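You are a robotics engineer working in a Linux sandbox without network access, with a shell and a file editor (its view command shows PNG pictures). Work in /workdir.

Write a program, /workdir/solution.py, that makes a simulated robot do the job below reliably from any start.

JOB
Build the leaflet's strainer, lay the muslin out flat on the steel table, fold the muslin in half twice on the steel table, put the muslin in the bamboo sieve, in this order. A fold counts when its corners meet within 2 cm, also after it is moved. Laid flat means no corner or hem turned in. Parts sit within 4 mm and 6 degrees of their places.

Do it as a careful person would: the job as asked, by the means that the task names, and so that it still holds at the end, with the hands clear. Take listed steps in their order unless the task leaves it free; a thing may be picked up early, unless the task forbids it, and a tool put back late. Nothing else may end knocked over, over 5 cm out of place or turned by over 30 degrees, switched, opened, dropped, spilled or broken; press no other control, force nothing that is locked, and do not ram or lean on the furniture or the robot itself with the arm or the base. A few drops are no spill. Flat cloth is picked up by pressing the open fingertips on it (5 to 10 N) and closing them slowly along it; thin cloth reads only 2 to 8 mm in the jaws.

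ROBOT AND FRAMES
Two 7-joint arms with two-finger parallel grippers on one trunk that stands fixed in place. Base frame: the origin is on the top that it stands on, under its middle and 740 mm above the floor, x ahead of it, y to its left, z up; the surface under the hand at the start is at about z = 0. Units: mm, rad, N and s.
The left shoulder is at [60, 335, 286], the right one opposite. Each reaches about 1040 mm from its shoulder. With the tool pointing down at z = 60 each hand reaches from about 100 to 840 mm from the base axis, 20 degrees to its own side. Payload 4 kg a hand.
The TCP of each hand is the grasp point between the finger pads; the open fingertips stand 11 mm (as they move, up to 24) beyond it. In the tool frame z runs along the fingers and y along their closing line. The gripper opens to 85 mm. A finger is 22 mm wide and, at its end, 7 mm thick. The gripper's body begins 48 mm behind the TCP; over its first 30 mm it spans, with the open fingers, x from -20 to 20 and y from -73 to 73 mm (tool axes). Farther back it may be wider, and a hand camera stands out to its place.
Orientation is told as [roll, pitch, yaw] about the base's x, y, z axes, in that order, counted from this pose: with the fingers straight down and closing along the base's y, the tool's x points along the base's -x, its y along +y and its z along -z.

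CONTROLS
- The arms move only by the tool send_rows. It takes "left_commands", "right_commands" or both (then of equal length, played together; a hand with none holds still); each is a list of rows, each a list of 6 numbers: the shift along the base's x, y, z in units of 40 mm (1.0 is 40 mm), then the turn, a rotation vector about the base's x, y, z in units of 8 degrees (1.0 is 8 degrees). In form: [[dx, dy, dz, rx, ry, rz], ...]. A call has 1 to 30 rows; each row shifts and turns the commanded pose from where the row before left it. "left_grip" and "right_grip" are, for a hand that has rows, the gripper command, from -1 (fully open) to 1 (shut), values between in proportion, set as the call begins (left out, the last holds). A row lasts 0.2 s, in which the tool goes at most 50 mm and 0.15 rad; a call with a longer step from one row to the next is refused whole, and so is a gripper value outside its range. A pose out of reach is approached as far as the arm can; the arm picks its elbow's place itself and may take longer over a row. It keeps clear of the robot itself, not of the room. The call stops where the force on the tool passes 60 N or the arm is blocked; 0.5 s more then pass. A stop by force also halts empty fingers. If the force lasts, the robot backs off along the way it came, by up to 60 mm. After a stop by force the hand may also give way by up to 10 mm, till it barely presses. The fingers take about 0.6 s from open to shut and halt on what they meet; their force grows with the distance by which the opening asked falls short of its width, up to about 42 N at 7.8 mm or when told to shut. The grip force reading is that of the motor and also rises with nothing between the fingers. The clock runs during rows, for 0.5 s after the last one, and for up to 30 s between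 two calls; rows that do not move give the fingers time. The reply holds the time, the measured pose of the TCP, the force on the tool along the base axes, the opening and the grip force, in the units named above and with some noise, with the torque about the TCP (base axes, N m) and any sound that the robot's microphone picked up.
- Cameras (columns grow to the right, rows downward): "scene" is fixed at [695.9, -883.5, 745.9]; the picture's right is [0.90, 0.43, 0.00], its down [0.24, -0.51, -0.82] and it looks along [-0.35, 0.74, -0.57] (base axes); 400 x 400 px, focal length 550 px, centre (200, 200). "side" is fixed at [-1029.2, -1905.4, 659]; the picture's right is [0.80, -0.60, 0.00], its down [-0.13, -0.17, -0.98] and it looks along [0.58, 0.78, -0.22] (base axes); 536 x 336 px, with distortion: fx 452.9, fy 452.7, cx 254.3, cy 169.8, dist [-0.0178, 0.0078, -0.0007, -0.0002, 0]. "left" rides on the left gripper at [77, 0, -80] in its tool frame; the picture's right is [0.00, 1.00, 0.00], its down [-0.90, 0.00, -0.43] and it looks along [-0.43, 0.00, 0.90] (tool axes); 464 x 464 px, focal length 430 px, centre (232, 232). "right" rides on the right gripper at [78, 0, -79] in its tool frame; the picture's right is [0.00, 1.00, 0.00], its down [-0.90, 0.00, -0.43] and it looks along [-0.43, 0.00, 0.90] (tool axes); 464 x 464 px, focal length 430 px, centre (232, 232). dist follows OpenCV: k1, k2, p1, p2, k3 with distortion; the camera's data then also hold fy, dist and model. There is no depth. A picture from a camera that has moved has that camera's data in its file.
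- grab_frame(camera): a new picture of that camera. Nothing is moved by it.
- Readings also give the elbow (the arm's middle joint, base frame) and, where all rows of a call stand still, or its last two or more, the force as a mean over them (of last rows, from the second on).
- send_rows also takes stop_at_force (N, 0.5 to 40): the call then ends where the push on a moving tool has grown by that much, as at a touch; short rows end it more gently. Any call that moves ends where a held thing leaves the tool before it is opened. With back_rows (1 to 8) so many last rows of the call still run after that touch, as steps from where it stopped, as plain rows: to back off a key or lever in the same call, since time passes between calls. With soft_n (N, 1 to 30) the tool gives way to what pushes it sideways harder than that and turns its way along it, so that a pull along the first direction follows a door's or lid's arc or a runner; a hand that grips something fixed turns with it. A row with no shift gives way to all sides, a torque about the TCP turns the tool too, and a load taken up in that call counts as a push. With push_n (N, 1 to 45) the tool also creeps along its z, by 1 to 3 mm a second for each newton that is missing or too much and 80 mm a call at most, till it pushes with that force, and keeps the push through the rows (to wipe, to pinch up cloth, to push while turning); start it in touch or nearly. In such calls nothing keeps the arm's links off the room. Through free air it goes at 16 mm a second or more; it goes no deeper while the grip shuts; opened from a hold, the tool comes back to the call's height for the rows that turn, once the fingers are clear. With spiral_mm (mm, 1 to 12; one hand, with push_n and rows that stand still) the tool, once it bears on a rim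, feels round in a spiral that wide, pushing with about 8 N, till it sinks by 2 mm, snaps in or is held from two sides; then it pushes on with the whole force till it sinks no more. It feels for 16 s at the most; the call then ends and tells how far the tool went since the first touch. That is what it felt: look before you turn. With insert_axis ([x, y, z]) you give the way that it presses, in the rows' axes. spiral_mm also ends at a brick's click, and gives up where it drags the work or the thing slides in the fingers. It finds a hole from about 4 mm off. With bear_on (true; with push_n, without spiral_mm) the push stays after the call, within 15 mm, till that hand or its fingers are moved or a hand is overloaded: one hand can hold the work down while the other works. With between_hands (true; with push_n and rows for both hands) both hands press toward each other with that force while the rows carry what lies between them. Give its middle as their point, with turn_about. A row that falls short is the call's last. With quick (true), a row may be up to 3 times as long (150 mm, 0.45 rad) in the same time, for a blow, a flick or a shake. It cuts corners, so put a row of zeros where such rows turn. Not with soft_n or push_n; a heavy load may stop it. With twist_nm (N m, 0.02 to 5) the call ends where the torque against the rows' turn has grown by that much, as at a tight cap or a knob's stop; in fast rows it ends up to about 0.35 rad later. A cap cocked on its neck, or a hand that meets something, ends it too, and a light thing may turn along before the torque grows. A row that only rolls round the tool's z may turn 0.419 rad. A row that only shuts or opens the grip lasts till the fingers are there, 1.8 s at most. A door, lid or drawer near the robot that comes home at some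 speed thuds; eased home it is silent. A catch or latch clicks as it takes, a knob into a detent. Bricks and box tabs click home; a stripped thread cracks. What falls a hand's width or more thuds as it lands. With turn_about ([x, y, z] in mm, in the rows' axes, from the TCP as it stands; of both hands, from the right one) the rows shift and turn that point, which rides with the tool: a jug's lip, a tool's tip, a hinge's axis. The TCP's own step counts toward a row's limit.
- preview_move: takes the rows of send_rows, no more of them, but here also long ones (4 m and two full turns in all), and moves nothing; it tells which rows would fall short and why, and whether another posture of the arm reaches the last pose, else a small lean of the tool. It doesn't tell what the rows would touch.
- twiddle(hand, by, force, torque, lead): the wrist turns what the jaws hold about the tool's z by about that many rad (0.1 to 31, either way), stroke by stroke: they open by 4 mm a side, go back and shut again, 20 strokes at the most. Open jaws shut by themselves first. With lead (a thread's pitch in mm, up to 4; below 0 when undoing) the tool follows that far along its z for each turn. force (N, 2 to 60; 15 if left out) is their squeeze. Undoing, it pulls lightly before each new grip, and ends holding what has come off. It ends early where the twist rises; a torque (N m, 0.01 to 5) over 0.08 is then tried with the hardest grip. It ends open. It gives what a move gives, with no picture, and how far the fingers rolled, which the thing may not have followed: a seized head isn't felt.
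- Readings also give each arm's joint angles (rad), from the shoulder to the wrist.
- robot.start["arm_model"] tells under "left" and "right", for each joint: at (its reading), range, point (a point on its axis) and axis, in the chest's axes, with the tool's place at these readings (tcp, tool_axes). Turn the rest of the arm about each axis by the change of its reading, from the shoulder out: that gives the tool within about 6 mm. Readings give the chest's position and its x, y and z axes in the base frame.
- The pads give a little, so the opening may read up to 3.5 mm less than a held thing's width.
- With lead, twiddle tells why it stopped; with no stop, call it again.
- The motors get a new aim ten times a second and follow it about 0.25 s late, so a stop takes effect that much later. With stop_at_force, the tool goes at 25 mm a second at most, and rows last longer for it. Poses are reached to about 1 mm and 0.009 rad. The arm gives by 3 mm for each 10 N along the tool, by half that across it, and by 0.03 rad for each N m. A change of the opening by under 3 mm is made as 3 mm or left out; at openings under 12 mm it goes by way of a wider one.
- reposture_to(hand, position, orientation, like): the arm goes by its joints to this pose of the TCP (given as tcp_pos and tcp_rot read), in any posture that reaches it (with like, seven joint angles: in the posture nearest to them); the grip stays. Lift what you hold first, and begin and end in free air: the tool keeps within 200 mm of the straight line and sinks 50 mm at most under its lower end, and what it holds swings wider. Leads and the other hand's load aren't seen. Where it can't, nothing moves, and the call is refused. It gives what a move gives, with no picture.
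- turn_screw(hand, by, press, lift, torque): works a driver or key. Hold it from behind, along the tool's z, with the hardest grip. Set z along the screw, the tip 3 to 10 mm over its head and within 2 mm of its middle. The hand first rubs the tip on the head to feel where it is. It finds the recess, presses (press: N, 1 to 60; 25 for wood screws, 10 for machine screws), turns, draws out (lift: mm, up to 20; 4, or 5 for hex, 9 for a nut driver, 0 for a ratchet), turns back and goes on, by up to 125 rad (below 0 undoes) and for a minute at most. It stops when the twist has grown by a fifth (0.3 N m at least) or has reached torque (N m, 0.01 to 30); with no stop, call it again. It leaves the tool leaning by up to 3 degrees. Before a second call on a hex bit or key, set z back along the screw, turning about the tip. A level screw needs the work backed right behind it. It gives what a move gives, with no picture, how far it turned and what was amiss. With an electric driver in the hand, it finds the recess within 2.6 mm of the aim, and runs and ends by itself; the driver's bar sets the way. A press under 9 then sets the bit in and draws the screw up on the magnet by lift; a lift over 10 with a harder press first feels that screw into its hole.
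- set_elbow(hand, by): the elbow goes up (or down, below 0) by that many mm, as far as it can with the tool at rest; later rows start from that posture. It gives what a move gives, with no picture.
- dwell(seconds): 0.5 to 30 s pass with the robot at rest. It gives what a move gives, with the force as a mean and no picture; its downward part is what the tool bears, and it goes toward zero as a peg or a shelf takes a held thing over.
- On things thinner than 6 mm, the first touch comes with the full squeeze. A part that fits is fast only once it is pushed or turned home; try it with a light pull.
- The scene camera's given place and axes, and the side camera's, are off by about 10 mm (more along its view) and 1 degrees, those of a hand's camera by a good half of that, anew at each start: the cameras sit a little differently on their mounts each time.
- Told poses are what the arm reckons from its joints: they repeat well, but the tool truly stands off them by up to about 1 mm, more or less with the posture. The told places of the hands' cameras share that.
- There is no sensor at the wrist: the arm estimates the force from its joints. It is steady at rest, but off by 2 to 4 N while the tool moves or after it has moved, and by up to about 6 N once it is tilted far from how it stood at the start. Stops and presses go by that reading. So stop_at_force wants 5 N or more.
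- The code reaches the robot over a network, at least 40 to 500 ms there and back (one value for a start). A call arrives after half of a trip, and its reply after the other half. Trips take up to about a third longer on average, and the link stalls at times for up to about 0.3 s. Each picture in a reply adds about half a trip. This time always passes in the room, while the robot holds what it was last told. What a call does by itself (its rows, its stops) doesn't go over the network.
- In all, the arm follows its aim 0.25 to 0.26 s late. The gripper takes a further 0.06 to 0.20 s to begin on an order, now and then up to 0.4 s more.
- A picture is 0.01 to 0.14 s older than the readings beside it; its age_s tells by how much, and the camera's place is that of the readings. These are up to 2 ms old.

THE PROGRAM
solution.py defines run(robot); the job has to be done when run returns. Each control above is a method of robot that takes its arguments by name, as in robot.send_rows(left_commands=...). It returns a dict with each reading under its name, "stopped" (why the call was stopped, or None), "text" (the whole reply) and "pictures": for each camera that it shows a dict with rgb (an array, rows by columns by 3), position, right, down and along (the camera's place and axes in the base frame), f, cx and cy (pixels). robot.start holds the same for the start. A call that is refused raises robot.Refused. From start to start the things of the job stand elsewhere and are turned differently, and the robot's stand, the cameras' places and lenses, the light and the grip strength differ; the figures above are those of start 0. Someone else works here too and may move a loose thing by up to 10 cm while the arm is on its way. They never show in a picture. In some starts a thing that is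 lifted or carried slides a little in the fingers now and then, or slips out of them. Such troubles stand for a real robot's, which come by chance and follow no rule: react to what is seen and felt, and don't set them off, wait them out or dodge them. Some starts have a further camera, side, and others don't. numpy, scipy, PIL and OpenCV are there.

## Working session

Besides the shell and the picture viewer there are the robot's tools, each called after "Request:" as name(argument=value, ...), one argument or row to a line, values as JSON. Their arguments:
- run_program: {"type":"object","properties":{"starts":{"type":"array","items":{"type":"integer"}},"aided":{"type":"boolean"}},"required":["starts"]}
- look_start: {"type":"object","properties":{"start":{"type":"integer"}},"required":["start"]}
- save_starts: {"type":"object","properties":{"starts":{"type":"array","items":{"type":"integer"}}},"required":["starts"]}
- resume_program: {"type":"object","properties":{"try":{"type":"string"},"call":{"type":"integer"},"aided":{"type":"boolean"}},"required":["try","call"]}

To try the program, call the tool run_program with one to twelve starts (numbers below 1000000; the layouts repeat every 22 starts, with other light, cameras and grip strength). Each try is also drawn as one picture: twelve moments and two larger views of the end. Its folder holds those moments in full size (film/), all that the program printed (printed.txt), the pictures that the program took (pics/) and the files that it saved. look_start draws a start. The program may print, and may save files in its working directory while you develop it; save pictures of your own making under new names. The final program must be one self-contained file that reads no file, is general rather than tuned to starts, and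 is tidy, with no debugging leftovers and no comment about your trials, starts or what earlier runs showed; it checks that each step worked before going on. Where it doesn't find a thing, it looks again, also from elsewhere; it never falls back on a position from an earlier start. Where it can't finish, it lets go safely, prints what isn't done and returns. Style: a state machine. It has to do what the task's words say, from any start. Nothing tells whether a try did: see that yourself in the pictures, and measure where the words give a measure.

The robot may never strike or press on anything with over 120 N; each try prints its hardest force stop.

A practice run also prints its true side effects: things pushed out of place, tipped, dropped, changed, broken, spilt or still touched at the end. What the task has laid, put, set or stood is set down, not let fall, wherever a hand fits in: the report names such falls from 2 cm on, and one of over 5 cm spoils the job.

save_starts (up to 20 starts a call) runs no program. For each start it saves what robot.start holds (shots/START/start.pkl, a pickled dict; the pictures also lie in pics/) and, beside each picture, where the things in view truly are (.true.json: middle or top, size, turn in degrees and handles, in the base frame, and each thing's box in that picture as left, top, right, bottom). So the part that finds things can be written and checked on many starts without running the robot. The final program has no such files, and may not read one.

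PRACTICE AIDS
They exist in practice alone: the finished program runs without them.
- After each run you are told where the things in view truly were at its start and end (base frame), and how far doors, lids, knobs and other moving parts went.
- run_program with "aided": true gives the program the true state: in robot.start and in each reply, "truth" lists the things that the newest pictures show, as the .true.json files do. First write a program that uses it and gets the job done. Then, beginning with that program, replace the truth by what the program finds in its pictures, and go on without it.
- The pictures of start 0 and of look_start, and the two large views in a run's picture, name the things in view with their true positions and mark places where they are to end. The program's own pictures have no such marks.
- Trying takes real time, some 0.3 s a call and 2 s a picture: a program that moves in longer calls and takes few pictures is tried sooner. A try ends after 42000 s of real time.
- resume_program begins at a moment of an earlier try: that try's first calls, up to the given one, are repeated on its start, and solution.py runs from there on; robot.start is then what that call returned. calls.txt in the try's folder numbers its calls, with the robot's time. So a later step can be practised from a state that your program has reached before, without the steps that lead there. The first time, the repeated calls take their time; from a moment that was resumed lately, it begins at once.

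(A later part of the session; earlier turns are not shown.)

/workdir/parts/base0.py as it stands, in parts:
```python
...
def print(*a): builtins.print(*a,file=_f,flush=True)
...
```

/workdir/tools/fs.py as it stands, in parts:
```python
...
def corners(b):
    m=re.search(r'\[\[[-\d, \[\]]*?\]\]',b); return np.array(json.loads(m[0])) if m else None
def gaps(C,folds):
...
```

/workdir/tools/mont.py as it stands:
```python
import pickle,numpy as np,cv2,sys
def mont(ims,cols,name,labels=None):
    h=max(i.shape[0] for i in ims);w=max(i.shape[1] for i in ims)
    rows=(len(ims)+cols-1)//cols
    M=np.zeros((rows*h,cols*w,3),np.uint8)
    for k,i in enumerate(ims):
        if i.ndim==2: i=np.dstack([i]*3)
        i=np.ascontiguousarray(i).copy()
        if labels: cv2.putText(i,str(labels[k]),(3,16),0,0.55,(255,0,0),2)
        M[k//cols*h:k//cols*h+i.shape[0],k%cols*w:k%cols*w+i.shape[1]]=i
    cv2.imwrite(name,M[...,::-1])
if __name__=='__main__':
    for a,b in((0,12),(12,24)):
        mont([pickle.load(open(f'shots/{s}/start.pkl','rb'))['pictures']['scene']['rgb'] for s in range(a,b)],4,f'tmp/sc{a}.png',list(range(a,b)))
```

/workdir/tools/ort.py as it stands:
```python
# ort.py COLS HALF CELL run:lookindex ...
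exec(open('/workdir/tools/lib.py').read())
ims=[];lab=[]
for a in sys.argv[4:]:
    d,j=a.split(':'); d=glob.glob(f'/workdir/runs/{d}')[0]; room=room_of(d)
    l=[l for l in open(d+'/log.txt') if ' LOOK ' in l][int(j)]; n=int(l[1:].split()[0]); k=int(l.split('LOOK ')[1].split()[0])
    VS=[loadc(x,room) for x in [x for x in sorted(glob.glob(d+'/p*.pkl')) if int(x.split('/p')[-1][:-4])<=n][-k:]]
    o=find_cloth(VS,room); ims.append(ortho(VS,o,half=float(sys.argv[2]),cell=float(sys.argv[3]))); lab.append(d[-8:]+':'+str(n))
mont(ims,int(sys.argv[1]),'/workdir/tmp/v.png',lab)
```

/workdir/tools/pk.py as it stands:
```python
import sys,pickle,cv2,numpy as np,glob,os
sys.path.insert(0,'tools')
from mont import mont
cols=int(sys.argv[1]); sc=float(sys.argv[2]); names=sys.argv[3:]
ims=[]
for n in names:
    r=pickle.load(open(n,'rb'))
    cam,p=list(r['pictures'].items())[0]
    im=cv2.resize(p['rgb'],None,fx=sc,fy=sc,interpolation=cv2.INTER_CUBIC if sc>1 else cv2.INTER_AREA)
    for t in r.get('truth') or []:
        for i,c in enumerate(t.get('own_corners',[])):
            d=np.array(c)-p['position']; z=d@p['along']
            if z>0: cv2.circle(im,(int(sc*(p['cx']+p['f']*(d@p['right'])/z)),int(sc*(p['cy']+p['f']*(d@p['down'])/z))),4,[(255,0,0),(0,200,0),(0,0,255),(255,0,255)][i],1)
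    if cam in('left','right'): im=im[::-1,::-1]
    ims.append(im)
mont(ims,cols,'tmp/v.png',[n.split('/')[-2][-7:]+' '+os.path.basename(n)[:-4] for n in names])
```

Request:
run_program(
  starts=[142,143,144,145,146,147,148,149,150,151,152,153],
  aided=true,
)

```text
start 142: the program ran to its end; ended at 741 s after 326 calls; force stops 0; side effects: none; picture: runs/079_start142/film.png
truly, at the start (base frame, mm): sieve batten middle [448.0, 312.0, 13.0], turned -98.0 degrees; sieve batten middle [594.0, 312.0, 13.0], turned -66.0 degrees; bamboo sieve middle [244.0, 220.0, 21.0], turned 95.0 degrees; muslin middle [380.0, -42.0, 16.0], its own corners [[486.0, -92.0, 1.0], [465.0, 6.0, 2.0], [295.0, -72.0, 1.0], [322.0, -144.0, 1.0]], 24% lying open; steel table top [320.0, -4.0, 0.0], turned 90.0 degrees; bamboo sieve top [244.0, 220.0, 4.0], turned -85.0 degrees; strainer leaflet middle [600.0, -118.0, 133.0], turned -83.0 degrees; light switch rocker middle [735.0, 200.0, 453.0], turned to 7.0 degrees (shut -7.0, open 7.0); blue syrup pan middle [340.0, -320.0, 38.0], turned 0.0 degrees
truly, at the end (base frame, mm): sieve batten middle [339.0, -375.0, 79.0], turned 0.0 degrees; sieve batten middle [340.0, -265.0, 79.0], turned 0.0 degrees; bamboo sieve middle [340.0, -320.0, 104.0], turned 90.0 degrees; muslin middle [407.0, 311.0, 3.0], its own corners [[489.0, 382.0, 1.0], [489.0, 384.0, 4.0], [477.0, 388.0, 8.0], [467.0, 386.0, 6.0]], 26% lying open; steel table top [320.0, -4.0, 0.0], turned 90.0 degrees; bamboo sieve top [340.0, -320.0, 87.0], turned -180.0 degrees; blue syrup pan middle [340.0, -320.0, 38.0], turned 0.0 degrees; light switch rocker middle [735.0, 200.0, 453.0], turned to 7.0 degrees (shut -7.0, open 7.0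); strainer leaflet middle [600.0, -118.0, 133.0], turned -83.0 degrees
truly, parts that move: light switch rocker turns from -7 (shut) to 7 (open) degrees: 7 at the start, 7 to 7 on the way, 7 at the end
Done.

start 143: the program ran to its end; ended at 754 s after 290 calls; force stops 0; side effects: none; picture: runs/079_start143/film.png
truly, at the start (base frame, mm): sieve batten middle [460.0, 290.0, 13.0], turned -88.0 degrees; sieve batten middle [575.0, 210.0, 13.0], turned -91.0 degrees; bamboo sieve middle [311.0, 260.0, 21.0], turned 3.0 degrees; muslin middle [349.0, 15.0, 15.0], its own corners [[467.0, -4.0, 4.0], [419.0, 71.0, 1.0], [286.0, -18.0, 1.0], [314.0, -83.0, 3.0]], 24% lying open; steel table top [320.0, -4.0, 0.0], turned 90.0 degrees; bamboo sieve top [311.0, 260.0, 4.0], turned -177.0 degrees; strainer leaflet middle [605.0, -160.0, 133.0], turned -92.0 degrees; light switch rocker middle [735.0, 200.0, 453.0], turned to 7.0 degrees (shut -7.0, open 7.0); blue syrup pan middle [340.0, -320.0, 38.0], turned 0.0 degrees
truly, at the end (base frame, mm): sieve batten middle [340.0, -266.0, 79.0], turned 0.0 degrees; sieve batten middle [341.0, -376.0, 79.0], turned 0.0 degrees; bamboo sieve middle [341.0, -319.0, 104.0], turned 0.0 degrees; muslin middle [367.0, 214.0, 2.0], its own corners [[542.0, 348.0, 1.0], [498.0, 62.0, 3.0], [197.0, 82.0, 10.0], [237.0, 381.0, 1.0]], 95% lying open; steel table top [320.0, -4.0, 0.0], turned 90.0 degrees; bamboo sieve top [341.0, -319.0, 87.0], turned -180.0 degrees; blue syrup pan middle [340.0, -320.0, 38.0], turned 0.0 degrees; strainer leaflet middle [605.0, -160.0, 133.0], turned -92.0 degrees; light switch rocker middle [735.0, 200.0, 453.0], turned to 7.0 degrees (shut -7.0, open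 7.0)
truly, parts that move: light switch rocker turns from -7 (shut) to 7 (open) degrees: 7 at the start, 7 to 7 on the way, 7 at the end
Done.

start 144: the program ran to its end; ended at 688 s after 301 calls; force stops 0; side effects: none; picture: runs/079_start144/film.png
truly, at the start (base frame, mm): sieve batten middle [495.0, 222.0, 13.0], turned -89.0 degrees; sieve batten middle [628.0, 295.0, 13.0], turned -80.0 degrees; bamboo sieve middle [269.0, 219.0, 21.0], turned -100.0 degrees; muslin middle [258.0, -27.0, 16.0], its own corners [[380.0, 12.0, 2.0], [315.0, 80.0, 2.0], [193.0, -60.0, 1.0], [263.0, -137.0, 1.0]], 27% lying open; bamboo sieve top [269.0, 219.0, 4.0], turned 80.0 degrees; strainer leaflet middle [602.0, -176.0, 133.0], turned -91.0 degrees; light switch rocker middle [734.0, 200.0, 453.0], turned to 7.0 degrees (shut -7.0, open 7.0); blue syrup pan middle [340.0, -320.0, 38.0], turned 0.0 degrees
truly, at the end (base frame, mm): sieve batten middle [341.0, -375.0, 79.0], turned 0.0 degrees; sieve batten middle [340.0, -265.0, 79.0], turned 0.0 degrees; bamboo sieve middle [340.0, -319.0, 104.0], turned -90.0 degrees; muslin middle [291.0, 171.0, 3.0], its own corners [[468.0, 249.0, 10.0], [168.0, 294.0, 6.0], [113.0, 174.0, 1.0], [423.0, 222.0, 1.0]], 59% lying open; steel table top [320.0, -4.0, 0.0], turned 90.0 degrees; bamboo sieve top [340.0, -319.0, 87.0], turned 180.0 degrees; blue syrup pan middle [340.0, -320.0, 38.0], turned 0.0 degrees; strainer leaflet middle [602.0, -176.0, 133.0], turned -91.0 degrees; light switch rocker middle [734.0, 200.0, 453.0], turned to 7.0 degrees (shut -7.0, open 7.0)
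truly, parts that move: light switch rocker turns from -7 (shut) to 7 (open) degrees: 7 at the start, 7 to 7 on the way, 7 at the end
ADD_BATTEN: stopped in row 4 (right hand): the held thing left the tool; the commanded pose is now the measured one
Done.

start 145: the program ran to its end; ended at 792 s after 332 calls; force stops 0; side effects: none; picture: runs/079_start145/film.png
truly, at the start (base frame, mm): sieve batten middle [451.0, 262.0, 13.0], turned -89.0 degrees; sieve batten middle [556.0, 225.0, 13.0], turned -65.0 degrees; bamboo sieve middle [273.0, 264.0, 21.0], turned 12.0 degrees; muslin middle [288.0, 19.0, 16.0], its own corners [[396.0, 32.0, 4.0], [325.0, 86.0, 1.0], [246.0, -22.0, 12.0], [278.0, -93.0, 1.0]], 23% lying open; bamboo sieve top [273.0, 264.0, 4.0], turned -168.0 degrees; strainer leaflet middle [607.0, -159.0, 133.0], turned -96.0 degrees; light switch rocker middle [734.0, 200.0, 453.0], turned to 7.0 degrees (shut -7.0, open 7.0); blue syrup pan middle [340.0, -320.0, 38.0], turned 0.0 degrees
truly, at the end (base frame, mm): sieve batten middle [340.0, -375.0, 79.0], turned 0.0 degrees; sieve batten middle [341.0, -265.0, 79.0], turned 0.0 degrees; bamboo sieve middle [341.0, -320.0, 104.0], turned 0.0 degrees; muslin middle [315.0, 148.0, 2.0], its own corners [[528.0, 160.0, 11.0], [296.0, 362.0, 14.0], [98.0, 131.0, 9.0], [327.0, -67.0, 14.0]], 95% lying open; steel table top [320.0, -4.0, 0.0], turned 90.0 degrees; bamboo sieve top [341.0, -320.0, 87.0], turned 180.0 degrees; blue syrup pan middle [340.0, -320.0, 38.0], turned 0.0 degrees; strainer leaflet middle [607.0, -159.0, 133.0], turned -96.0 degrees; light switch rocker middle [734.0, 200.0, 453.0], turned to 7.0 degrees (shut -7.0, open 7.0)
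truly, parts that move: light switch rocker turns from -7 (shut) to 7 (open) degrees: 7 at the start, 7 to 7 on the way, 7 at the end
Done.

start 146: the program ran to its end; ended at 649 s after 296 calls; force stops 0; side effects: none; picture: runs/079_start146/film.png
truly, at the start (base frame, mm): sieve batten middle [436.0, 286.0, 13.0], turned -112.0 degrees; sieve batten middle [594.0, 298.0, 13.0], turned 58.0 degrees; bamboo sieve middle [229.0, 214.0, 21.0], turned -89.0 degrees; muslin middle [296.0, -33.0, 15.0], its own corners [[411.0, -34.0, 1.0], [353.0, 38.0, 2.0], [229.0, -60.0, 5.0], [232.0, -128.0, 1.0]], 23% lying open; bamboo sieve top [229.0, 214.0, 4.0], turned 91.0 degrees; strainer leaflet middle [590.0, -178.0, 133.0], turned -91.0 degrees; blue syrup pan middle [340.0, -320.0, 38.0], turned 0.0 degrees; light switch rocker middle [735.0, 200.0, 453.0], turned to 7.0 degrees (shut -7.0, open 7.0)
truly, at the end (base frame, mm): sieve batten middle [341.0, -374.0, 79.0], turned -180.0 degrees; sieve batten middle [340.0, -264.0, 79.0], turned 0.0 degrees; bamboo sieve middle [341.0, -317.0, 104.0], turned -90.0 degrees; muslin middle [451.0, 93.0, 7.0], its own corners [[398.0, 167.0, 1.0], [373.0, -40.0, 25.0], [398.0, 16.0, 15.0], [527.0, 260.0, 13.0]], 47% lying open; steel table top [320.0, -4.0, 0.0], turned 90.0 degrees; bamboo sieve top [341.0, -317.0, 87.0], turned -180.0 degrees; blue syrup pan middle [340.0, -319.0, 38.0], turned 0.0 degrees; strainer leaflet middle [590.0, -178.0, 133.0], turned -91.0 degrees; light switch rocker middle [735.0, 200.0, 453.0], turned to 7.0 degrees (shut -7.0, open 7.0)
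truly, parts that move: light switch rocker turns from -7 (shut) to 7 (open) degrees: 7 at the start, 7 to 7 on the way, 7 at the end
Done.

start 147: the program ran to its end; ended at 721 s after 283 calls; force stops 0; side effects: none; picture: runs/079_start147/film.png
truly, at the start (base frame, mm): sieve batten middle [442.0, 260.0, 13.0], turned -86.0 degrees; sieve batten middle [590.0, 158.0, 13.0], turned -50.0 degrees; bamboo sieve middle [269.0, 189.0, 21.0], turned 75.0 degrees; muslin middle [382.0, -80.0, 14.0], its own corners [[494.0, -104.0, 1.0], [461.0, -7.0, 1.0], [313.0, -92.0, 1.0], [300.0, -175.0, 1.0]], 26% lying open; bamboo sieve top [269.0, 189.0, 4.0], turned -105.0 degrees; strainer leaflet middle [609.0, -188.0, 133.0], turned -90.0 degrees; light switch rocker middle [735.0, 150.0, 453.0], turned to 7.0 degrees (shut -7.0, open 7.0); blue syrup pan middle [340.0, -370.0, 38.0], turned 0.0 degrees
truly, at the end (base frame, mm): sieve batten middle [341.0, -425.0, 79.0], turned 0.0 degrees; sieve batten middle [340.0, -315.0, 79.0], turned 0.0 degrees; bamboo sieve middle [339.0, -370.0, 104.0], turned 91.0 degrees; muslin middle [351.0, -398.0, 94.0], its own corners [[419.0, -319.0, 91.0], [416.0, -320.0, 91.0], [417.0, -316.0, 95.0], [419.0, -320.0, 101.0]], 24% lying open; bamboo sieve top [339.0, -370.0, 87.0], turned -179.0 degrees; blue syrup pan middle [340.0, -370.0, 38.0], turned 0.0 degrees; strainer leaflet middle [609.0, -188.0, 133.0], turned -90.0 degrees
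truly, parts that move: light switch rocker turns from -7 (shut) to 7 (open) degrees: 7 at the start, 7 to 7 on the way, 7 at the end
LAY_OUT: the muslin is not between the fingers
Done.

start 148: the program ran to its end; ended at 553 s after 247 calls; force stops 0; side effects: none; picture: runs/079_start148/film.png
truly, at the start (base frame, mm): sieve batten middle [442.0, 219.0, 13.0], turned -84.0 degrees; sieve batten middle [590.0, 238.0, 13.0], turned -44.0 degrees; bamboo sieve middle [245.0, 278.0, 21.0], turned 6.0 degrees; muslin middle [298.0, -41.0, 14.0], its own corners [[413.0, -60.0, 3.0], [362.0, 12.0, 2.0], [226.0, -43.0, 1.0], [212.0, -122.0, 1.0]], 23% lying open; steel table top [320.0, -4.0, 0.0], turned 90.0 degrees; bamboo sieve top [245.0, 278.0, 4.0], turned -174.0 degrees; light switch rocker middle [734.0, 200.0, 453.0], turned to 7.0 degrees (shut -7.0, open 7.0); strainer leaflet middle [613.0, -194.0, 133.0], turned -93.0 degrees; blue syrup pan middle [340.0, -320.0, 38.0], turned 0.0 degrees
truly, at the end (base frame, mm): sieve batten middle [340.0, -374.0, 79.0], turned 0.0 degrees; sieve batten middle [341.0, -264.0, 79.0], turned 0.0 degrees; bamboo sieve middle [341.0, -319.0, 104.0], turned 0.0 degrees; muslin middle [356.0, -347.0, 95.0], its own corners [[410.0, -262.0, 90.0], [415.0, -265.0, 101.0], [416.0, -268.0, 101.0], [416.0, -271.0, 88.0]], 19% lying open; steel table top [320.0, -4.0, 0.0], turned 90.0 degrees; bamboo sieve top [341.0, -319.0, 87.0], turned -180.0 degrees; blue syrup pan middle [340.0, -320.0, 38.0], turned 0.0 degrees; strainer leaflet middle [613.0, -194.0, 133.0], turned -93.0 degrees; light switch rocker middle [734.0, 200.0, 453.0], turned to 7.0 degrees (shut -7.0, open 7.0)
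truly, parts that move: light switch rocker turns from -7 (shut) to 7 (open) degrees: 7 at the start, 7 to 7 on the way, 7 at the end
Done.

start 149: the program ran to its end; ended at 562 s after 261 calls; force stops 0; side effects: none; picture: runs/079_start149/film.png
truly, at the start (base frame, mm): sieve batten middle [459.0, 315.0, 13.0], turned -89.0 degrees; sieve batten middle [530.0, 196.0, 13.0], turned 91.0 degrees; bamboo sieve middle [251.0, 209.0, 21.0], turned -94.0 degrees; muslin middle [312.0, -73.0, 16.0], its own corners [[433.0, -80.0, 6.0], [370.0, -15.0, 1.0], [218.0, -80.0, 1.0], [323.0, -198.0, 1.0]], 25% lying open; steel table top [320.0, -4.0, 0.0], turned 90.0 degrees; bamboo sieve top [251.0, 209.0, 4.0], turned 86.0 degrees; strainer leaflet middle [594.0, -169.0, 133.0], turned -86.0 degrees; blue syrup pan middle [340.0, -320.0, 38.0], turned 0.0 degrees; light switch rocker middle [734.0, 200.0, 453.0], turned to 7.0 degrees (shut -7.0, open 7.0)
truly, at the end (base frame, mm): sieve batten middle [340.0, -266.0, 79.0], turned 0.0 degrees; sieve batten middle [340.0, -376.0, 79.0], turned -180.0 degrees; bamboo sieve middle [339.0, -319.0, 104.0], turned -90.0 degrees; muslin middle [357.0, -349.0, 100.0], its own corners [[411.0, -274.0, 102.0], [411.0, -270.0, 91.0], [401.0, -256.0, 89.0], [415.0, -271.0, 95.0]], 18% lying open; steel table top [320.0, -4.0, 0.0], turned 90.0 degrees; bamboo sieve top [339.0, -319.0, 87.0], turned -180.0 degrees; blue syrup pan middle [340.0, -320.0, 38.0], turned 0.0 degrees; strainer leaflet middle [594.0, -169.0, 133.0], turned -86.0 degrees; light switch rocker middle [734.0, 200.0, 453.0], turned to 7.0 degrees (shut -7.0, open 7.0)
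truly, parts that move: light switch rocker turns from -7 (shut) to 7 (open) degrees: 7 at the start, 7 to 7 on the way, 7 at the end
Done.

start 150: the program ran to its end; ended at 855 s after 329 calls; force stops 0; side effects: none; picture: runs/079_start150/film.png
truly, at the start (base frame, mm): sieve batten middle [399.0, 202.0, 13.0], turned -76.0 degrees; sieve batten middle [537.0, 227.0, 13.0], turned -94.0 degrees; bamboo sieve middle [209.0, 152.0, 21.0], turned 5.0 degrees; muslin middle [268.0, -90.0, 17.0], its own corners [[367.0, -131.0, 3.0], [345.0, -59.0, 1.0], [178.0, -75.0, 1.0], [214.0, -183.0, 1.0]], 23% lying open; steel table top [320.0, -55.0, 0.0], turned 90.0 degrees; bamboo sieve top [209.0, 152.0, 4.0], turned -175.0 degrees; strainer leaflet middle [598.0, -168.0, 133.0], turned -94.0 degrees; light switch rocker middle [735.0, 150.0, 453.0], turned to 7.0 degrees (shut -7.0, open 7.0); blue syrup pan middle [340.0, -370.0, 38.0], turned 0.0 degrees
truly, at the end (base frame, mm): sieve batten middle [341.0, -425.0, 79.0], turned 0.0 degrees; sieve batten middle [340.0, -315.0, 79.0], turned 0.0 degrees; bamboo sieve middle [340.0, -371.0, 104.0], turned 0.0 degrees; muslin middle [438.0, 263.0, 3.0], its own corners [[525.0, 324.0, 3.0], [482.0, 341.0, 10.0], [505.0, 347.0, 9.0], [515.0, 345.0, 6.0]], 27% lying open; steel table top [320.0, -55.0, 0.0], turned 90.0 degrees; bamboo sieve top [340.0, -371.0, 87.0], turned 180.0 degrees; blue syrup pan middle [340.0, -370.0, 38.0], turned 0.0 degrees; strainer leaflet middle [598.0, -168.0, 133.0], turned -94.0 degrees; light switch rocker middle [735.0, 150.0, 453.0], turned to 7.0 degrees (shut -7.0, open 7.0)
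truly, parts that move: light switch rocker turns from -7 (shut) to 7 (open) degrees: 7 at the start, 7 to 7 on the way, 7 at the end
ASSESS: the left hand fell short of its place
Done.

start 151: the program ran to its end; ended at 831 s after 346 calls; force stops 0; side effects: none; picture: runs/079_start151/film.png
truly, at the start (base frame, mm): sieve batten middle [437.0, 232.0, 13.0], turned -98.0 degrees; sieve batten middle [608.0, 234.0, 13.0], turned -107.0 degrees; bamboo sieve middle [257.0, 243.0, 21.0], turned -105.0 degrees; muslin middle [359.0, 0.0, 13.0], its own corners [[474.0, -48.0, 1.0], [431.0, 48.0, 1.0], [294.0, 5.0, 7.0], [302.0, -107.0, 1.0]], 28% lying open; steel table top [320.0, -4.0, 0.0], turned 90.0 degrees; strainer leaflet middle [587.0, -141.0, 133.0], turned -87.0 degrees; light switch rocker middle [734.0, 200.0, 453.0], turned to 7.0 degrees (shut -7.0, open 7.0); blue syrup pan middle [340.0, -320.0, 38.0], turned 0.0 degrees
truly, at the end (base frame, mm): sieve batten middle [340.0, -375.0, 79.0], turned -180.0 degrees; sieve batten middle [340.0, -265.0, 79.0], turned -180.0 degrees; bamboo sieve middle [340.0, -319.0, 104.0], turned -90.0 degrees; muslin middle [358.0, -358.0, 99.0], its own corners [[409.0, -267.0, 89.0], [417.0, -273.0, 88.0], [418.0, -274.0, 90.0], [393.0, -347.0, 88.0]], 19% lying open; steel table top [320.0, -4.0, 0.0], turned 90.0 degrees; bamboo sieve top [340.0, -319.0, 87.0], turned 180.0 degrees; blue syrup pan middle [340.0, -320.0, 38.0], turned 0.0 degrees; strainer leaflet middle [584.0, -153.0, 133.0], turned -85.0 degrees; light switch rocker middle [734.0, 200.0, 453.0], turned to 7.0 degrees (shut -7.0, open 7.0)
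truly, parts that move: light switch rocker turns from -7 (shut) to 7 (open) degrees: 7 at the start, 7 to 7 on the way, 7 at the end
Done.

start 152: the program ran to its end; ended at 819 s after 329 calls; force stops 0; side effects: none; picture: runs/079_start152/film.png
truly, at the start (base frame, mm): sieve batten middle [379.0, 173.0, 13.0], turned -89.0 degrees; sieve batten middle [500.0, 260.0, 13.0], turned -119.0 degrees; bamboo sieve middle [156.0, 148.0, 21.0], turned 91.0 degrees; muslin middle [295.0, -52.0, 15.0], its own corners [[404.0, -29.0, 12.0], [305.0, 64.0, 10.0], [294.0, -114.0, 29.0], [330.0, -192.0, 1.0]], 24% lying open; bamboo sieve top [156.0, 148.0, 4.0], turned -89.0 degrees; strainer leaflet middle [538.0, -112.0, 133.0], turned -87.0 degrees; light switch rocker middle [684.0, 150.0, 453.0], turned to 7.0 degrees (shut -7.0, open 7.0); blue syrup pan middle [290.0, -370.0, 38.0], turned 0.0 degrees
truly, at the end (base frame, mm): sieve batten middle [292.0, -425.0, 79.0], turned 0.0 degrees; sieve batten middle [290.0, -315.0, 79.0], turned 180.0 degrees; bamboo sieve middle [291.0, -369.0, 104.0], turned 90.0 degrees; muslin middle [247.0, 91.0, 2.0], its own corners [[457.0, 97.0, 1.0], [244.0, 308.0, 10.0], [31.0, 77.0, 7.0], [252.0, -122.0, 6.0]], 93% lying open; steel table top [270.0, -54.0, 0.0], turned 90.0 degrees; bamboo sieve top [291.0, -369.0, 87.0], turned 180.0 degrees; blue syrup pan middle [290.0, -370.0, 38.0], turned 0.0 degrees; strainer leaflet middle [538.0, -112.0, 133.0], turned -87.0 degrees
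truly, parts that move: light switch rocker turns from -7 (shut) to 7 (open) degrees: 7 at the start, 7 to 7 on the way, 7 at the end
FOLD: the muslin's middle is out of reach
Done.

start 153: the program ran to its end; ended at 550 s after 248 calls; force stops 0; side effects: none; picture: runs/079_start153/film.png
truly, at the start (base frame, mm): sieve batten middle [616.0, 275.0, 13.0], turned -107.0 degrees; sieve batten middle [465.0, 233.0, 13.0], turned -97.0 degrees; bamboo sieve middle [262.0, 221.0, 21.0], turned 10.0 degrees; muslin middle [279.0, -47.0, 15.0], its own corners [[398.0, -53.0, 1.0], [326.0, 3.0, 2.0], [189.0, -74.0, 1.0], [226.0, -156.0, 1.0]], 25% lying open; steel table top [320.0, -4.0, 0.0], turned 90.0 degrees; bamboo sieve top [262.0, 221.0, 4.0], turned -170.0 degrees; light switch rocker middle [734.0, 200.0, 453.0], turned to 7.0 degrees (shut -7.0, open 7.0); strainer leaflet middle [619.0, -98.0, 133.0], turned -88.0 degrees; blue syrup pan middle [340.0, -320.0, 38.0], turned 0.0 degrees
truly, at the end (base frame, mm): sieve batten middle [340.0, -265.0, 79.0], turned 180.0 degrees; sieve batten middle [340.0, -376.0, 79.0], turned 0.0 degrees; bamboo sieve middle [341.0, -320.0, 104.0], turned 0.0 degrees; muslin middle [353.0, -351.0, 94.0], its own corners [[412.0, -277.0, 113.0], [413.0, -273.0, 89.0], [404.0, -264.0, 88.0], [414.0, -272.0, 105.0]], 24% lying open; steel table top [320.0, -4.0, 0.0], turned 90.0 degrees; bamboo sieve top [341.0, -320.0, 87.0], turned -180.0 degrees; blue syrup pan middle [340.0, -320.0, 38.0], turned 0.0 degrees; light switch rocker middle [734.0, 200.0, 453.0], turned to 7.0 degrees (shut -7.0, open 7.0)
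truly, parts that move: light switch rocker turns from -7 (shut) to 7 (open) degrees: 7 at the start, 7 to 7 on the way, 7 at the end
Done.
```

```bash
cd /workdir && python3 tools/fs.py 079
```

```text
== 79_start142 layquick r297 .22 LAY@121Tq .7 LAY@139Hq .68 LAY@157Tq .92 sm.... .96 sm. .95 LAY@207Hfq .95 sm.. .96 sm. .93 LAY@249Hfq .94 sm.. .94
   F@279#1 g2.0,3.9 .49<14/21,10/10> tu .48<14/21,10/10>
   F@306#2 g4.5,8.1 .26<22/23> r2362
== 79_start143 layedge r295 .23 LAY@116T .62 LAY@131H .83 LAY@146H .94 sm.. .93 sm.. .93 LAY@191Hf .92 sm.... .93 sm... .93 LAY@254Hf .93 sm..X. .94 r2361
== 79_start144 layedge !s now the measured one r343 .25 LAY@141T .68 LAY@157Hq .91 sm.... .94 sm.. .94 LAY@213Hf .92
   F@227#1 g1.9,3.7 .52<21/21,21/26> tu .51<19/19,22/27>
   F@254#2 g8.7,4.3 .26<23/23> LAY@273T .58 LAY@287H .58 r2321
== 79_start145 layquick r277 .21 LAY@117Tq .58 LAY@133Hq .78 LAY@150Hq .86 sm....... .88 sm...... .92 sm.... .92 sm... .92 LAY@284Hfq .92 sm..... .95 r2470
== 79_start146 layquick r304 .22 LAY@117Tq .62 LAY@135Hq .91 sm.... .95
   F@174#1 g1.4,2.2 .48<9/12,7/7> tu .48<9/12,7/8>
   F@201#2 g8.3,3.6 .26<26/27> LAY@220Tq .29 LAY@236Tq .41 LAY@252Tq .27 LAY@271Tq .45 r2442
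== 79_start147 layquick r327 .25 LAY@118Tq !ot between the fingers .28 LAY@131Tq .57 LAY@147Hq .92 sm.... .93 sm.. .93
   F@199#1 g1.9,1.6 .47<12/12,2/7> tu .48<12/12,1/7>
   F@226#2 g3.5,3.2 .24<5/9>
   ST@245 g2.9 END<4/10> r2353
== 79_start148 layedge r269 .21 LAY@117T .64 LAY@133H .93 sm.. .96
   F@161#1 g1.9,3.5 .49<11/11,8/9> tu .48<11/11,7/8>
   F@189#2 g3.2,5.1 .24<14/16>
   ST@208 g2.9 END<11/14> r1822
== 79_start149 layquick r286 .23 LAY@119Tq .79 LAY@135Hq .94 sm.. .94 sm.. .94
   F@177#1 g2.0,5.5 .49<6/9,12/13> tu .49<6/9,11/12>
   F@204#2 g8.7,3.5 .25<19/22>
   ST@223 g2.9 END<21/24> r1819
== 79_start150 layedge r294 .21 LAY@119Tq !ell short of its place .25 LAY@140T .66 LAY@155H .94 sm.. .95 sm. .95 LAY@192Hf .94 sm.... .95 sm... .95 sm.... .94
   F@282#1 g1.5,2.0 .5<11/12,28/28> tu .49<12/12,27/28>
   F@309#2 g4.0,3.5 .26<46/47> r2609
== 79_start151 layedge r289 .26 LAY@121T .81 LAY@137H .92 sm.. .94 sm.. .93 LAY@189Hf .93 sm.... .94 sm.. .94 LAY@246Hf .95
   F@262#1 g1.9,1.9 .49<11/11,5/6> tu .49<11/11,5/5>
   F@289#2 g3.7,3.7 .25<12/12>
   ST@308 g9.6 END<82/82> r2563
== 79_start152 layquick r310 .23 LAY@125Tq .56 LAY@142Hq .84 sm.... .86 sm.... .87 LAY@220Hfq .71 LAY@238Hq .69 LAY@255Hq .91 sm..... .93
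   F@303#1 !middle is out of reach SH@303 .93<298/299,297/297> smX. .93<300/300,297/297> r2338
== 79_start153 layedge r302 .24 LAY@118T .78 LAY@134Hq .96 sm.. .95
   F@164#1 g6.4,2.0 .48<8/12,14/14> tu .49<8/12,14/15>
   F@191#2 g6.0,3.2 .24<15/29>
   ST@210 g2.8 END<15/29> r1765
```

```bash
cd /workdir && cat > tools/lk.py <<'E'
# lk.py RUN: index and measures of each look with cover > .84
import sys,glob,re
for d in sorted(glob.glob(f'/workdir/runs/{sys.argv[1]}*')):
    j=0; s=d[-3:]; st=''
    for l in open(d+'/log.txt'):
        b=l.split('] ',1)[-1]
        if b.startswith('STATE') and 'ASSESS' not in b: st=b[6:8]
        if b.startswith('LOOK'):
            c=float(b.split()[2]); S,D=[[round(float(x)) for x in g.split()] for g in re.findall(r'\[([^\]]*)\]',b)[:2]]
            if c>.84: s+=f' |{j}{st} -{315-min(S)} '+','.join(map(str,D))
            j+=1
    print(s)
E
python3 tools/lk.py 079; python3 tools/ort.py 4 210 1.15 '079*142:5' '079*142:8' '079*143:5' '079*143:8' '079*144:4' '079*150:5' '079*151:4' '079*151:7'
```

```text
142 |3LA -26 5,24,1,3 |4SM -9 0,24,1,1 |5SM -9 1,23,1,2 |6LA -9 4,1,24,9 |7SM -9 2,1,14,9 |8SM -15 6,2,19,5 |9LA -17 11,2,2,1 |10SM -14 11,2,1,0
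143 |3LA -19 0,8,7,6 |4SM -25 9,10,6,3 |5SM -24 10,10,7,2 |6LA -25 6,13,21,6 |7SM -17 1,18,7,1 |8SM -21 2,10,8,1 |9LA -13 13,13,8,4 |10SM -17 8,9,4,10
144 |2LA -28 4,3,5,1 |3SM -26 1,2,2,1 |4SM -21 3,0,1,2 |5LA -15 4,1,2,2
145 |3LA -54 25,1,5,14 |4SM -43 22,10,1,17 |5SM -38 26,7,2,11 |6SM -28 26,6,7,11 |7SM -31 23,3,8,10 |8LA -16 22,6,36,1 |9SM -15 1,7,8,3
146 |2LA -28 6,8,5,11 |3SM -13 7,1,4,3
147 |3LA -19 4,11,14,2 |4SM -20 4,11,4,3 |5SM -17 4,11,4,2
148 |2LA -20 4,8,10,4 |3SM -11 1,2,8,4
149 |2LA -20 1,10,10,3 |3SM -17 6,10,11,2 |4SM -19 2,10,11,1
150 |3LA -14 25,5,4,3 |4SM -12 4,6,5,26 |5SM -12 25,5,6,5 |6LA -18 35,4,5,2 |7SM -20 2,23,6,5 |8SM -19 2,16,5,5 |9SM -19 4,8,6,7
151 |2LA -30 1,6,7,1 |3SM -17 4,8,2,1 |4SM -21 2,2,3,1 |5LA -23 3,15,4,6 |6SM -24 4,4,4,7 |7SM -24 3,3,4,7 |8LA -15 7,2,5,2
152 |3SM -61 1,2,3,4 |4SM -63 0,4,3,5 |7LA -24 18,8,5,3 |8SM -14 9,2,1,3 |9SH -20 11,5,3,2 |10SM -21 10,5,1,4
153 |2LA -7 4,9,10,16 |3SM -9 3,9,4,5
```

View /workdir/tmp/v.png

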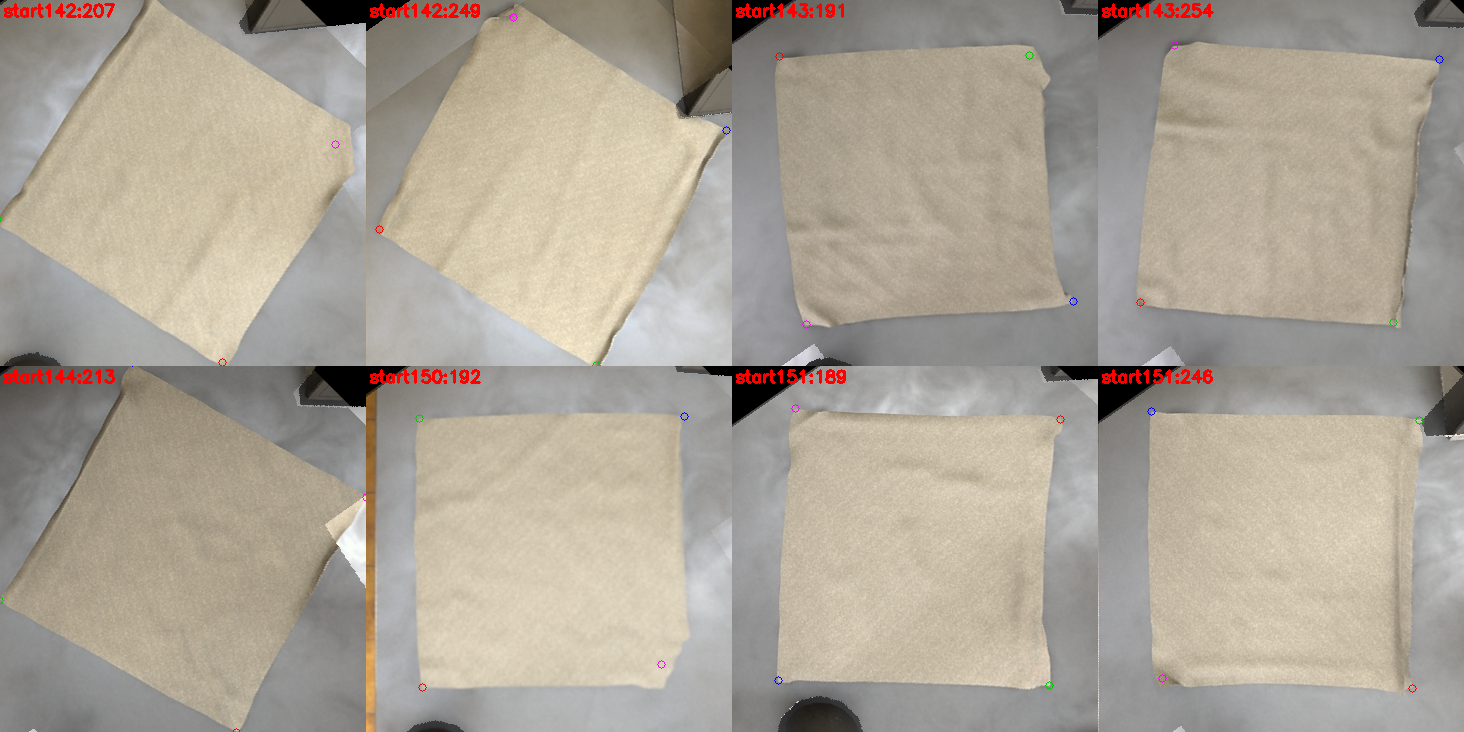

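```bash
cd /workdir && cat > tools/fd.py <<'E'
# fd.py RUN: true corners through the folds
import sys,glob,re,json
for d in sorted(glob.glob(f'/workdir/runs/{sys.argv[1]}*')):
    last=None; on=0; s=''; j=-1
    for l in open(d+'/log.txt'):
        n=l[1:].split(' ')[0]; b=l.split('] ',1)[-1]; m=re.search(r'\[\[[-\d, \[\]]*?\]\]',b)
        c=m and m[0].replace(' ','').replace('],[',' ')[2:-2]
        if b.startswith('LOOK'):
            j+=1; S=[round(float(x)) for x in re.findall(r'\[([^\]]*)\]',b)[0].split()]; last=f'L{j} {c} '+str(S).replace(' ','')
            if on: print(s+' > '+last); on=0
        elif b.startswith('FOLD'): on=1; s=f'{d[-3:]} F{int(b[5])+1} {last}'
        elif b.startswith('snap h') and on: s+=f' h{n} {c}'
E
python3 tools/fd.py 079; python3 tools/pk.py 5 0.62 $(python3 tools/fd.py 079 | grep F2 | sed -E 's/^([0-9]+) .* h([0-9]+) .*/runs\/079_start\1\/p\2.pkl/')
```

```text
142 F1 L10 261,404,15 538,258,9 376,-4,2 126,146,1 [310,301,312,301] h289 544,513,42 552,482,34 247,483,34 251,483,53 > L11 552,392,17 539,396,1 246,400,3 245,390,2 [307,156,316,155]
142 F2 L12 435,108,17 439,121,1 439,410,4 429,411,2 [306,154,312,155] h317 481,458,62 489,485,58 469,488,46 458,487,53 > L13 489,382,1 489,384,4 477,388,8 467,386,6 [156,158,168,157]
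144 F1 L5 198,103,16 498,79,15 519,384,14 208,399,1 [302,300,304,303] h237 250,466,37 551,459,35 558,498,51 246,489,52 > L6 245,406,1 554,408,1 556,387,17 244,385,2 [312,164,314,164]
144 F2 L7 438,412,1 449,106,1 427,103,17 419,413,2 [310,162,315,161] h265 525,497,53 520,502,49 499,478,51 509,515,61 > L8 530,382,8 527,383,10 508,382,1 507,382,11 [165,156,169,155]
146 F1 L3 313,367,7 583,225,1 449,-45,1 174,93,4 [303,308,302,309] h184 243,489,50 548,499,44 556,487,36 250,471,41 > L4 236,384,8 545,399,3 552,400,5 243,390,1 [306,159,319,149]
146 F2 L5 422,419,8 439,113,3 441,106,5 428,412,1 [316,151,311,158] h212 504,515,56 507,494,47 493,491,30 508,507,51 > L6 511,382,15 517,385,5 501,403,2 517,382,5 [170,160,156,155]
147 F1 L5 336,356,2 535,130,9 327,-78,1 114,145,1 [298,307,316,298] h209 556,451,40 541,434,44 245,451,36 245,460,41 > L6 557,347,1 545,345,1 244,350,1 245,348,8 [311,147,318,145]
147 F2 L7 442,55,1 439,67,1 427,366,1 426,365,8 [313,151,312,154] h237 470,448,45 468,457,53 465,466,45 469,475,58 > L8 474,334,5 469,333,4 470,337,7 471,334,13 [156,153,158,153]
148 F1 L3 457,87,3 145,84,1 146,399,1 452,387,1 [304,309,312,310] h171 594,492,35 285,499,39 280,504,45 583,497,44 > L4 595,396,4 283,392,10 277,387,6 584,393,5 [310,156,320,156]
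148 F2 L5 441,102,4 432,410,10 428,416,6 438,113,5 [315,157,307,154] h200 500,494,38 504,512,46 508,512,49 501,494,56 > L6 504,392,3 509,389,14 509,388,15 512,381,1 [156,157,156,149]
149 F1 L4 282,364,10 552,225,1 425,-47,1 148,90,1 [314,305,306,296] h187 247,516,44 545,491,53 561,475,40 254,472,38 > L5 250,393,14 554,389,2 564,395,7 252,399,7 [309,156,319,157]
149 F2 L6 433,408,14 431,108,2 438,99,7 439,407,7 [311,157,313,156] h215 513,515,62 506,489,56 500,486,36 514,499,54 > L7 516,376,17 517,379,7 510,393,4 521,377,11 [165,159,157,155]
150 F1 L9 481,337,1 172,336,6 173,28,10 482,36,13 [307,314,306,296] h292 554,442,44 247,454,55 254,445,24 558,421,46 > L10 555,346,3 245,330,7 252,357,3 566,344,6 [309,155,324,157]
150 F2 L11 439,61,3 409,368,7 436,363,2 438,49,6 [320,159,313,151] h320 518,457,57 479,471,49 501,474,40 499,471,41 > L12 525,324,3 482,341,10 505,347,9 515,345,6 [151,163,188,149]
151 F1 L8 507,86,6 201,83,1 187,392,3 500,390,1 [313,300,311,308] h272 558,502,34 247,506,39 236,506,44 548,503,45 > L9 558,402,7 243,401,1 238,399,3 550,395,6 [314,153,320,158]
151 F2 L10 441,101,7 432,415,1 430,420,2 434,109,6 [318,154,315,153] h300 498,485,35 506,508,45 509,511,47 494,483,47 > L11 511,395,4 516,388,6 517,388,9 515,384,1 [158,157,156,154]
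152 F1 L8 458,175,5 238,385,10 25,156,2 241,-42,8 [303,301,312,301] > L9 457,97,1 246,308,10 31,77,7 252,-122,7 [305,295,312,310]
153 F1 L3 134,143,17 274,404,4 539,249,1 388,-12,1 [309,306,310,307] h174 260,510,47 556,510,43 557,502,53 259,483,40 > L4 258,388,20 557,391,4 565,380,9 260,396,11 [312,151,316,157]
153 F2 L5 430,402,20 435,106,4 424,97,9 438,400,11 [309,154,319,161] h202 460,515,57 478,493,56 471,484,47 461,507,52 > L6 464,373,26 467,377,2 457,386,1 466,377,18 [161,150,160,148]
```

View /workdir/tmp/v.png

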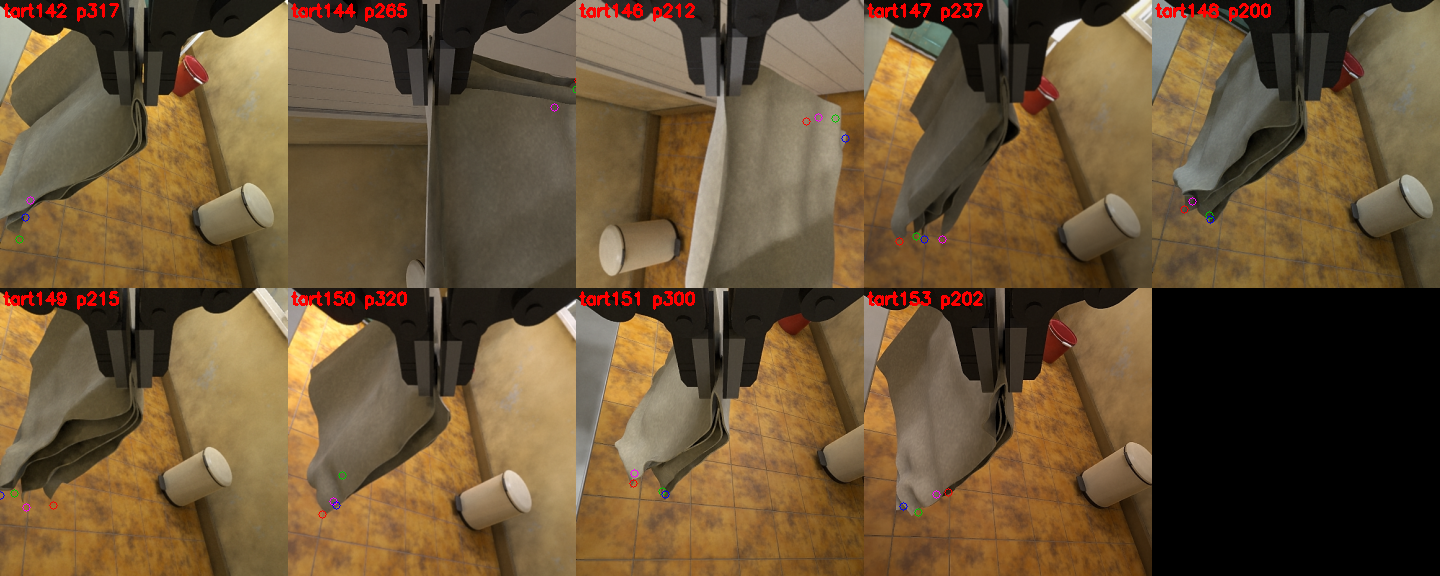

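```bash
cd /workdir && cat > tools/ga.py <<'E'
# ga.py RUN: how far each corner is drawn in by the pinch of a fold
import sys,glob,re,json,numpy as np
for d in sorted(glob.glob(f'/workdir/runs/{sys.argv[1]}*')):
    for l in open(d+'/log.txt'):
        n=l[1:].split(' ')[0]; b=l.split('] ',1)[-1]; m=re.search(r'\[\[[-\d, \[\]]*?\]\]',b)
        if b.startswith('LOOK') and m: C=np.array(json.loads(m[0]))
        elif b.startswith('FOLD'): f=int(b[5])+1; lean=re.findall(r'\[ *[-\d.]+ *, *([-\d]+)[.\d]* *,',b)[:2]
        elif b.startswith('pinched'): g=b[8:].strip()
        elif b.startswith('snap p') and str(f) in sys.argv[2]:
            P=np.array(json.loads(m[0])); print(d[-12:],n,f,lean,g,np.linalg.norm((P-C)[:,:2],axis=1).round())
E
python3 tools/ga.py '07[3489]' 2;  python3 tools/pk.py 5 0.62 $(python3 tools/ga.py 079 2 | sed -E 's/^([^ ]+) ([0-9]+) .*/runs\/\1\/p\2.pkl/')
```

```text
073_start131 232 2 ['-18', '-12'] [2.3, 4.9] [19. 18. 24. 14.]
073_start134 214 2 ['-18', '-12'] [8.9, 3.7] [13. 16. 15. 14.]
073_start136 272 2 ['-18', '-12'] [8.8, 3.2] [12. 16. 15. 14.]
073_start137 223 2 ['-18', '-12'] [7.6, 3.6] [20. 14. 15. 20.]
073_start138 244 2 ['-18', '-12'] [2.1, 7.6] [15. 13. 10. 18.]
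073_start139 217 2 ['-18', '-12'] [2.9, 2.9] [18. 23. 19. 12.]
073_start140 258 2 ['-18', '-12'] [2.4, 1.9] [19. 15. 16. 19.]
074_start137 9 2 ['-18', '-12'] [2.1, 1.6] [426.  32. 224. 211.]
078_start137 21 2 ['-6', '-24'] [3.6, 3.1] [23. 26. 26. 22.]
079_start142 314 2 ['-6', '-18'] [4.5, 8.1] [23. 23. 23. 23.]
079_start144 262 2 ['12', '-24'] [8.7, 4.3] [20. 19. 20. 20.]
079_start146 209 2 ['12', '-24'] [8.3, 3.6] [24. 18. 19. 26.]
079_start147 234 2 ['-18', '-12'] [3.5, 3.2] [22. 21. 24. 27.]
079_start148 197 2 ['-12', '-18'] [3.2, 5.1] [18. 21. 23. 18.]
079_start149 212 2 ['-6', '-18'] [8.7, 3.5] [20. 19. 18. 21.]
079_start150 317 2 ['-12', '-18'] [4.0, 3.5] [23. 25. 27. 23.]
079_start151 297 2 ['-6', '-24'] [3.7, 3.7] [20. 24. 23. 20.]
079_start153 199 2 ['-6', '-18'] [6.0, 3.2] [23. 22. 22. 23.]
```

View /workdir/tmp/v.png

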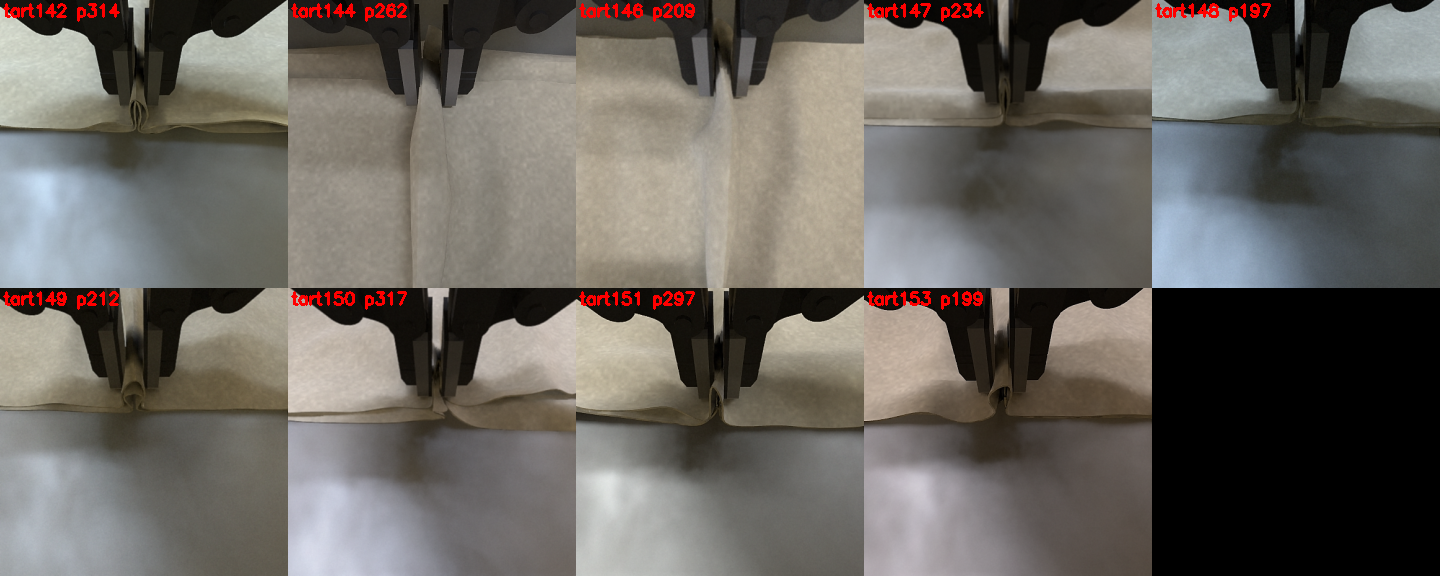

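```bash
cd /workdir && python3 tools/ort.py 5 220 1.45 '073*136:2' '073*136:3' '073*136:4' '073*141:2' '073*141:3' '079*145:2' '079*145:3' '079*152:2' '079*152:3' '079*142:2'
```

```text
(no output)
```

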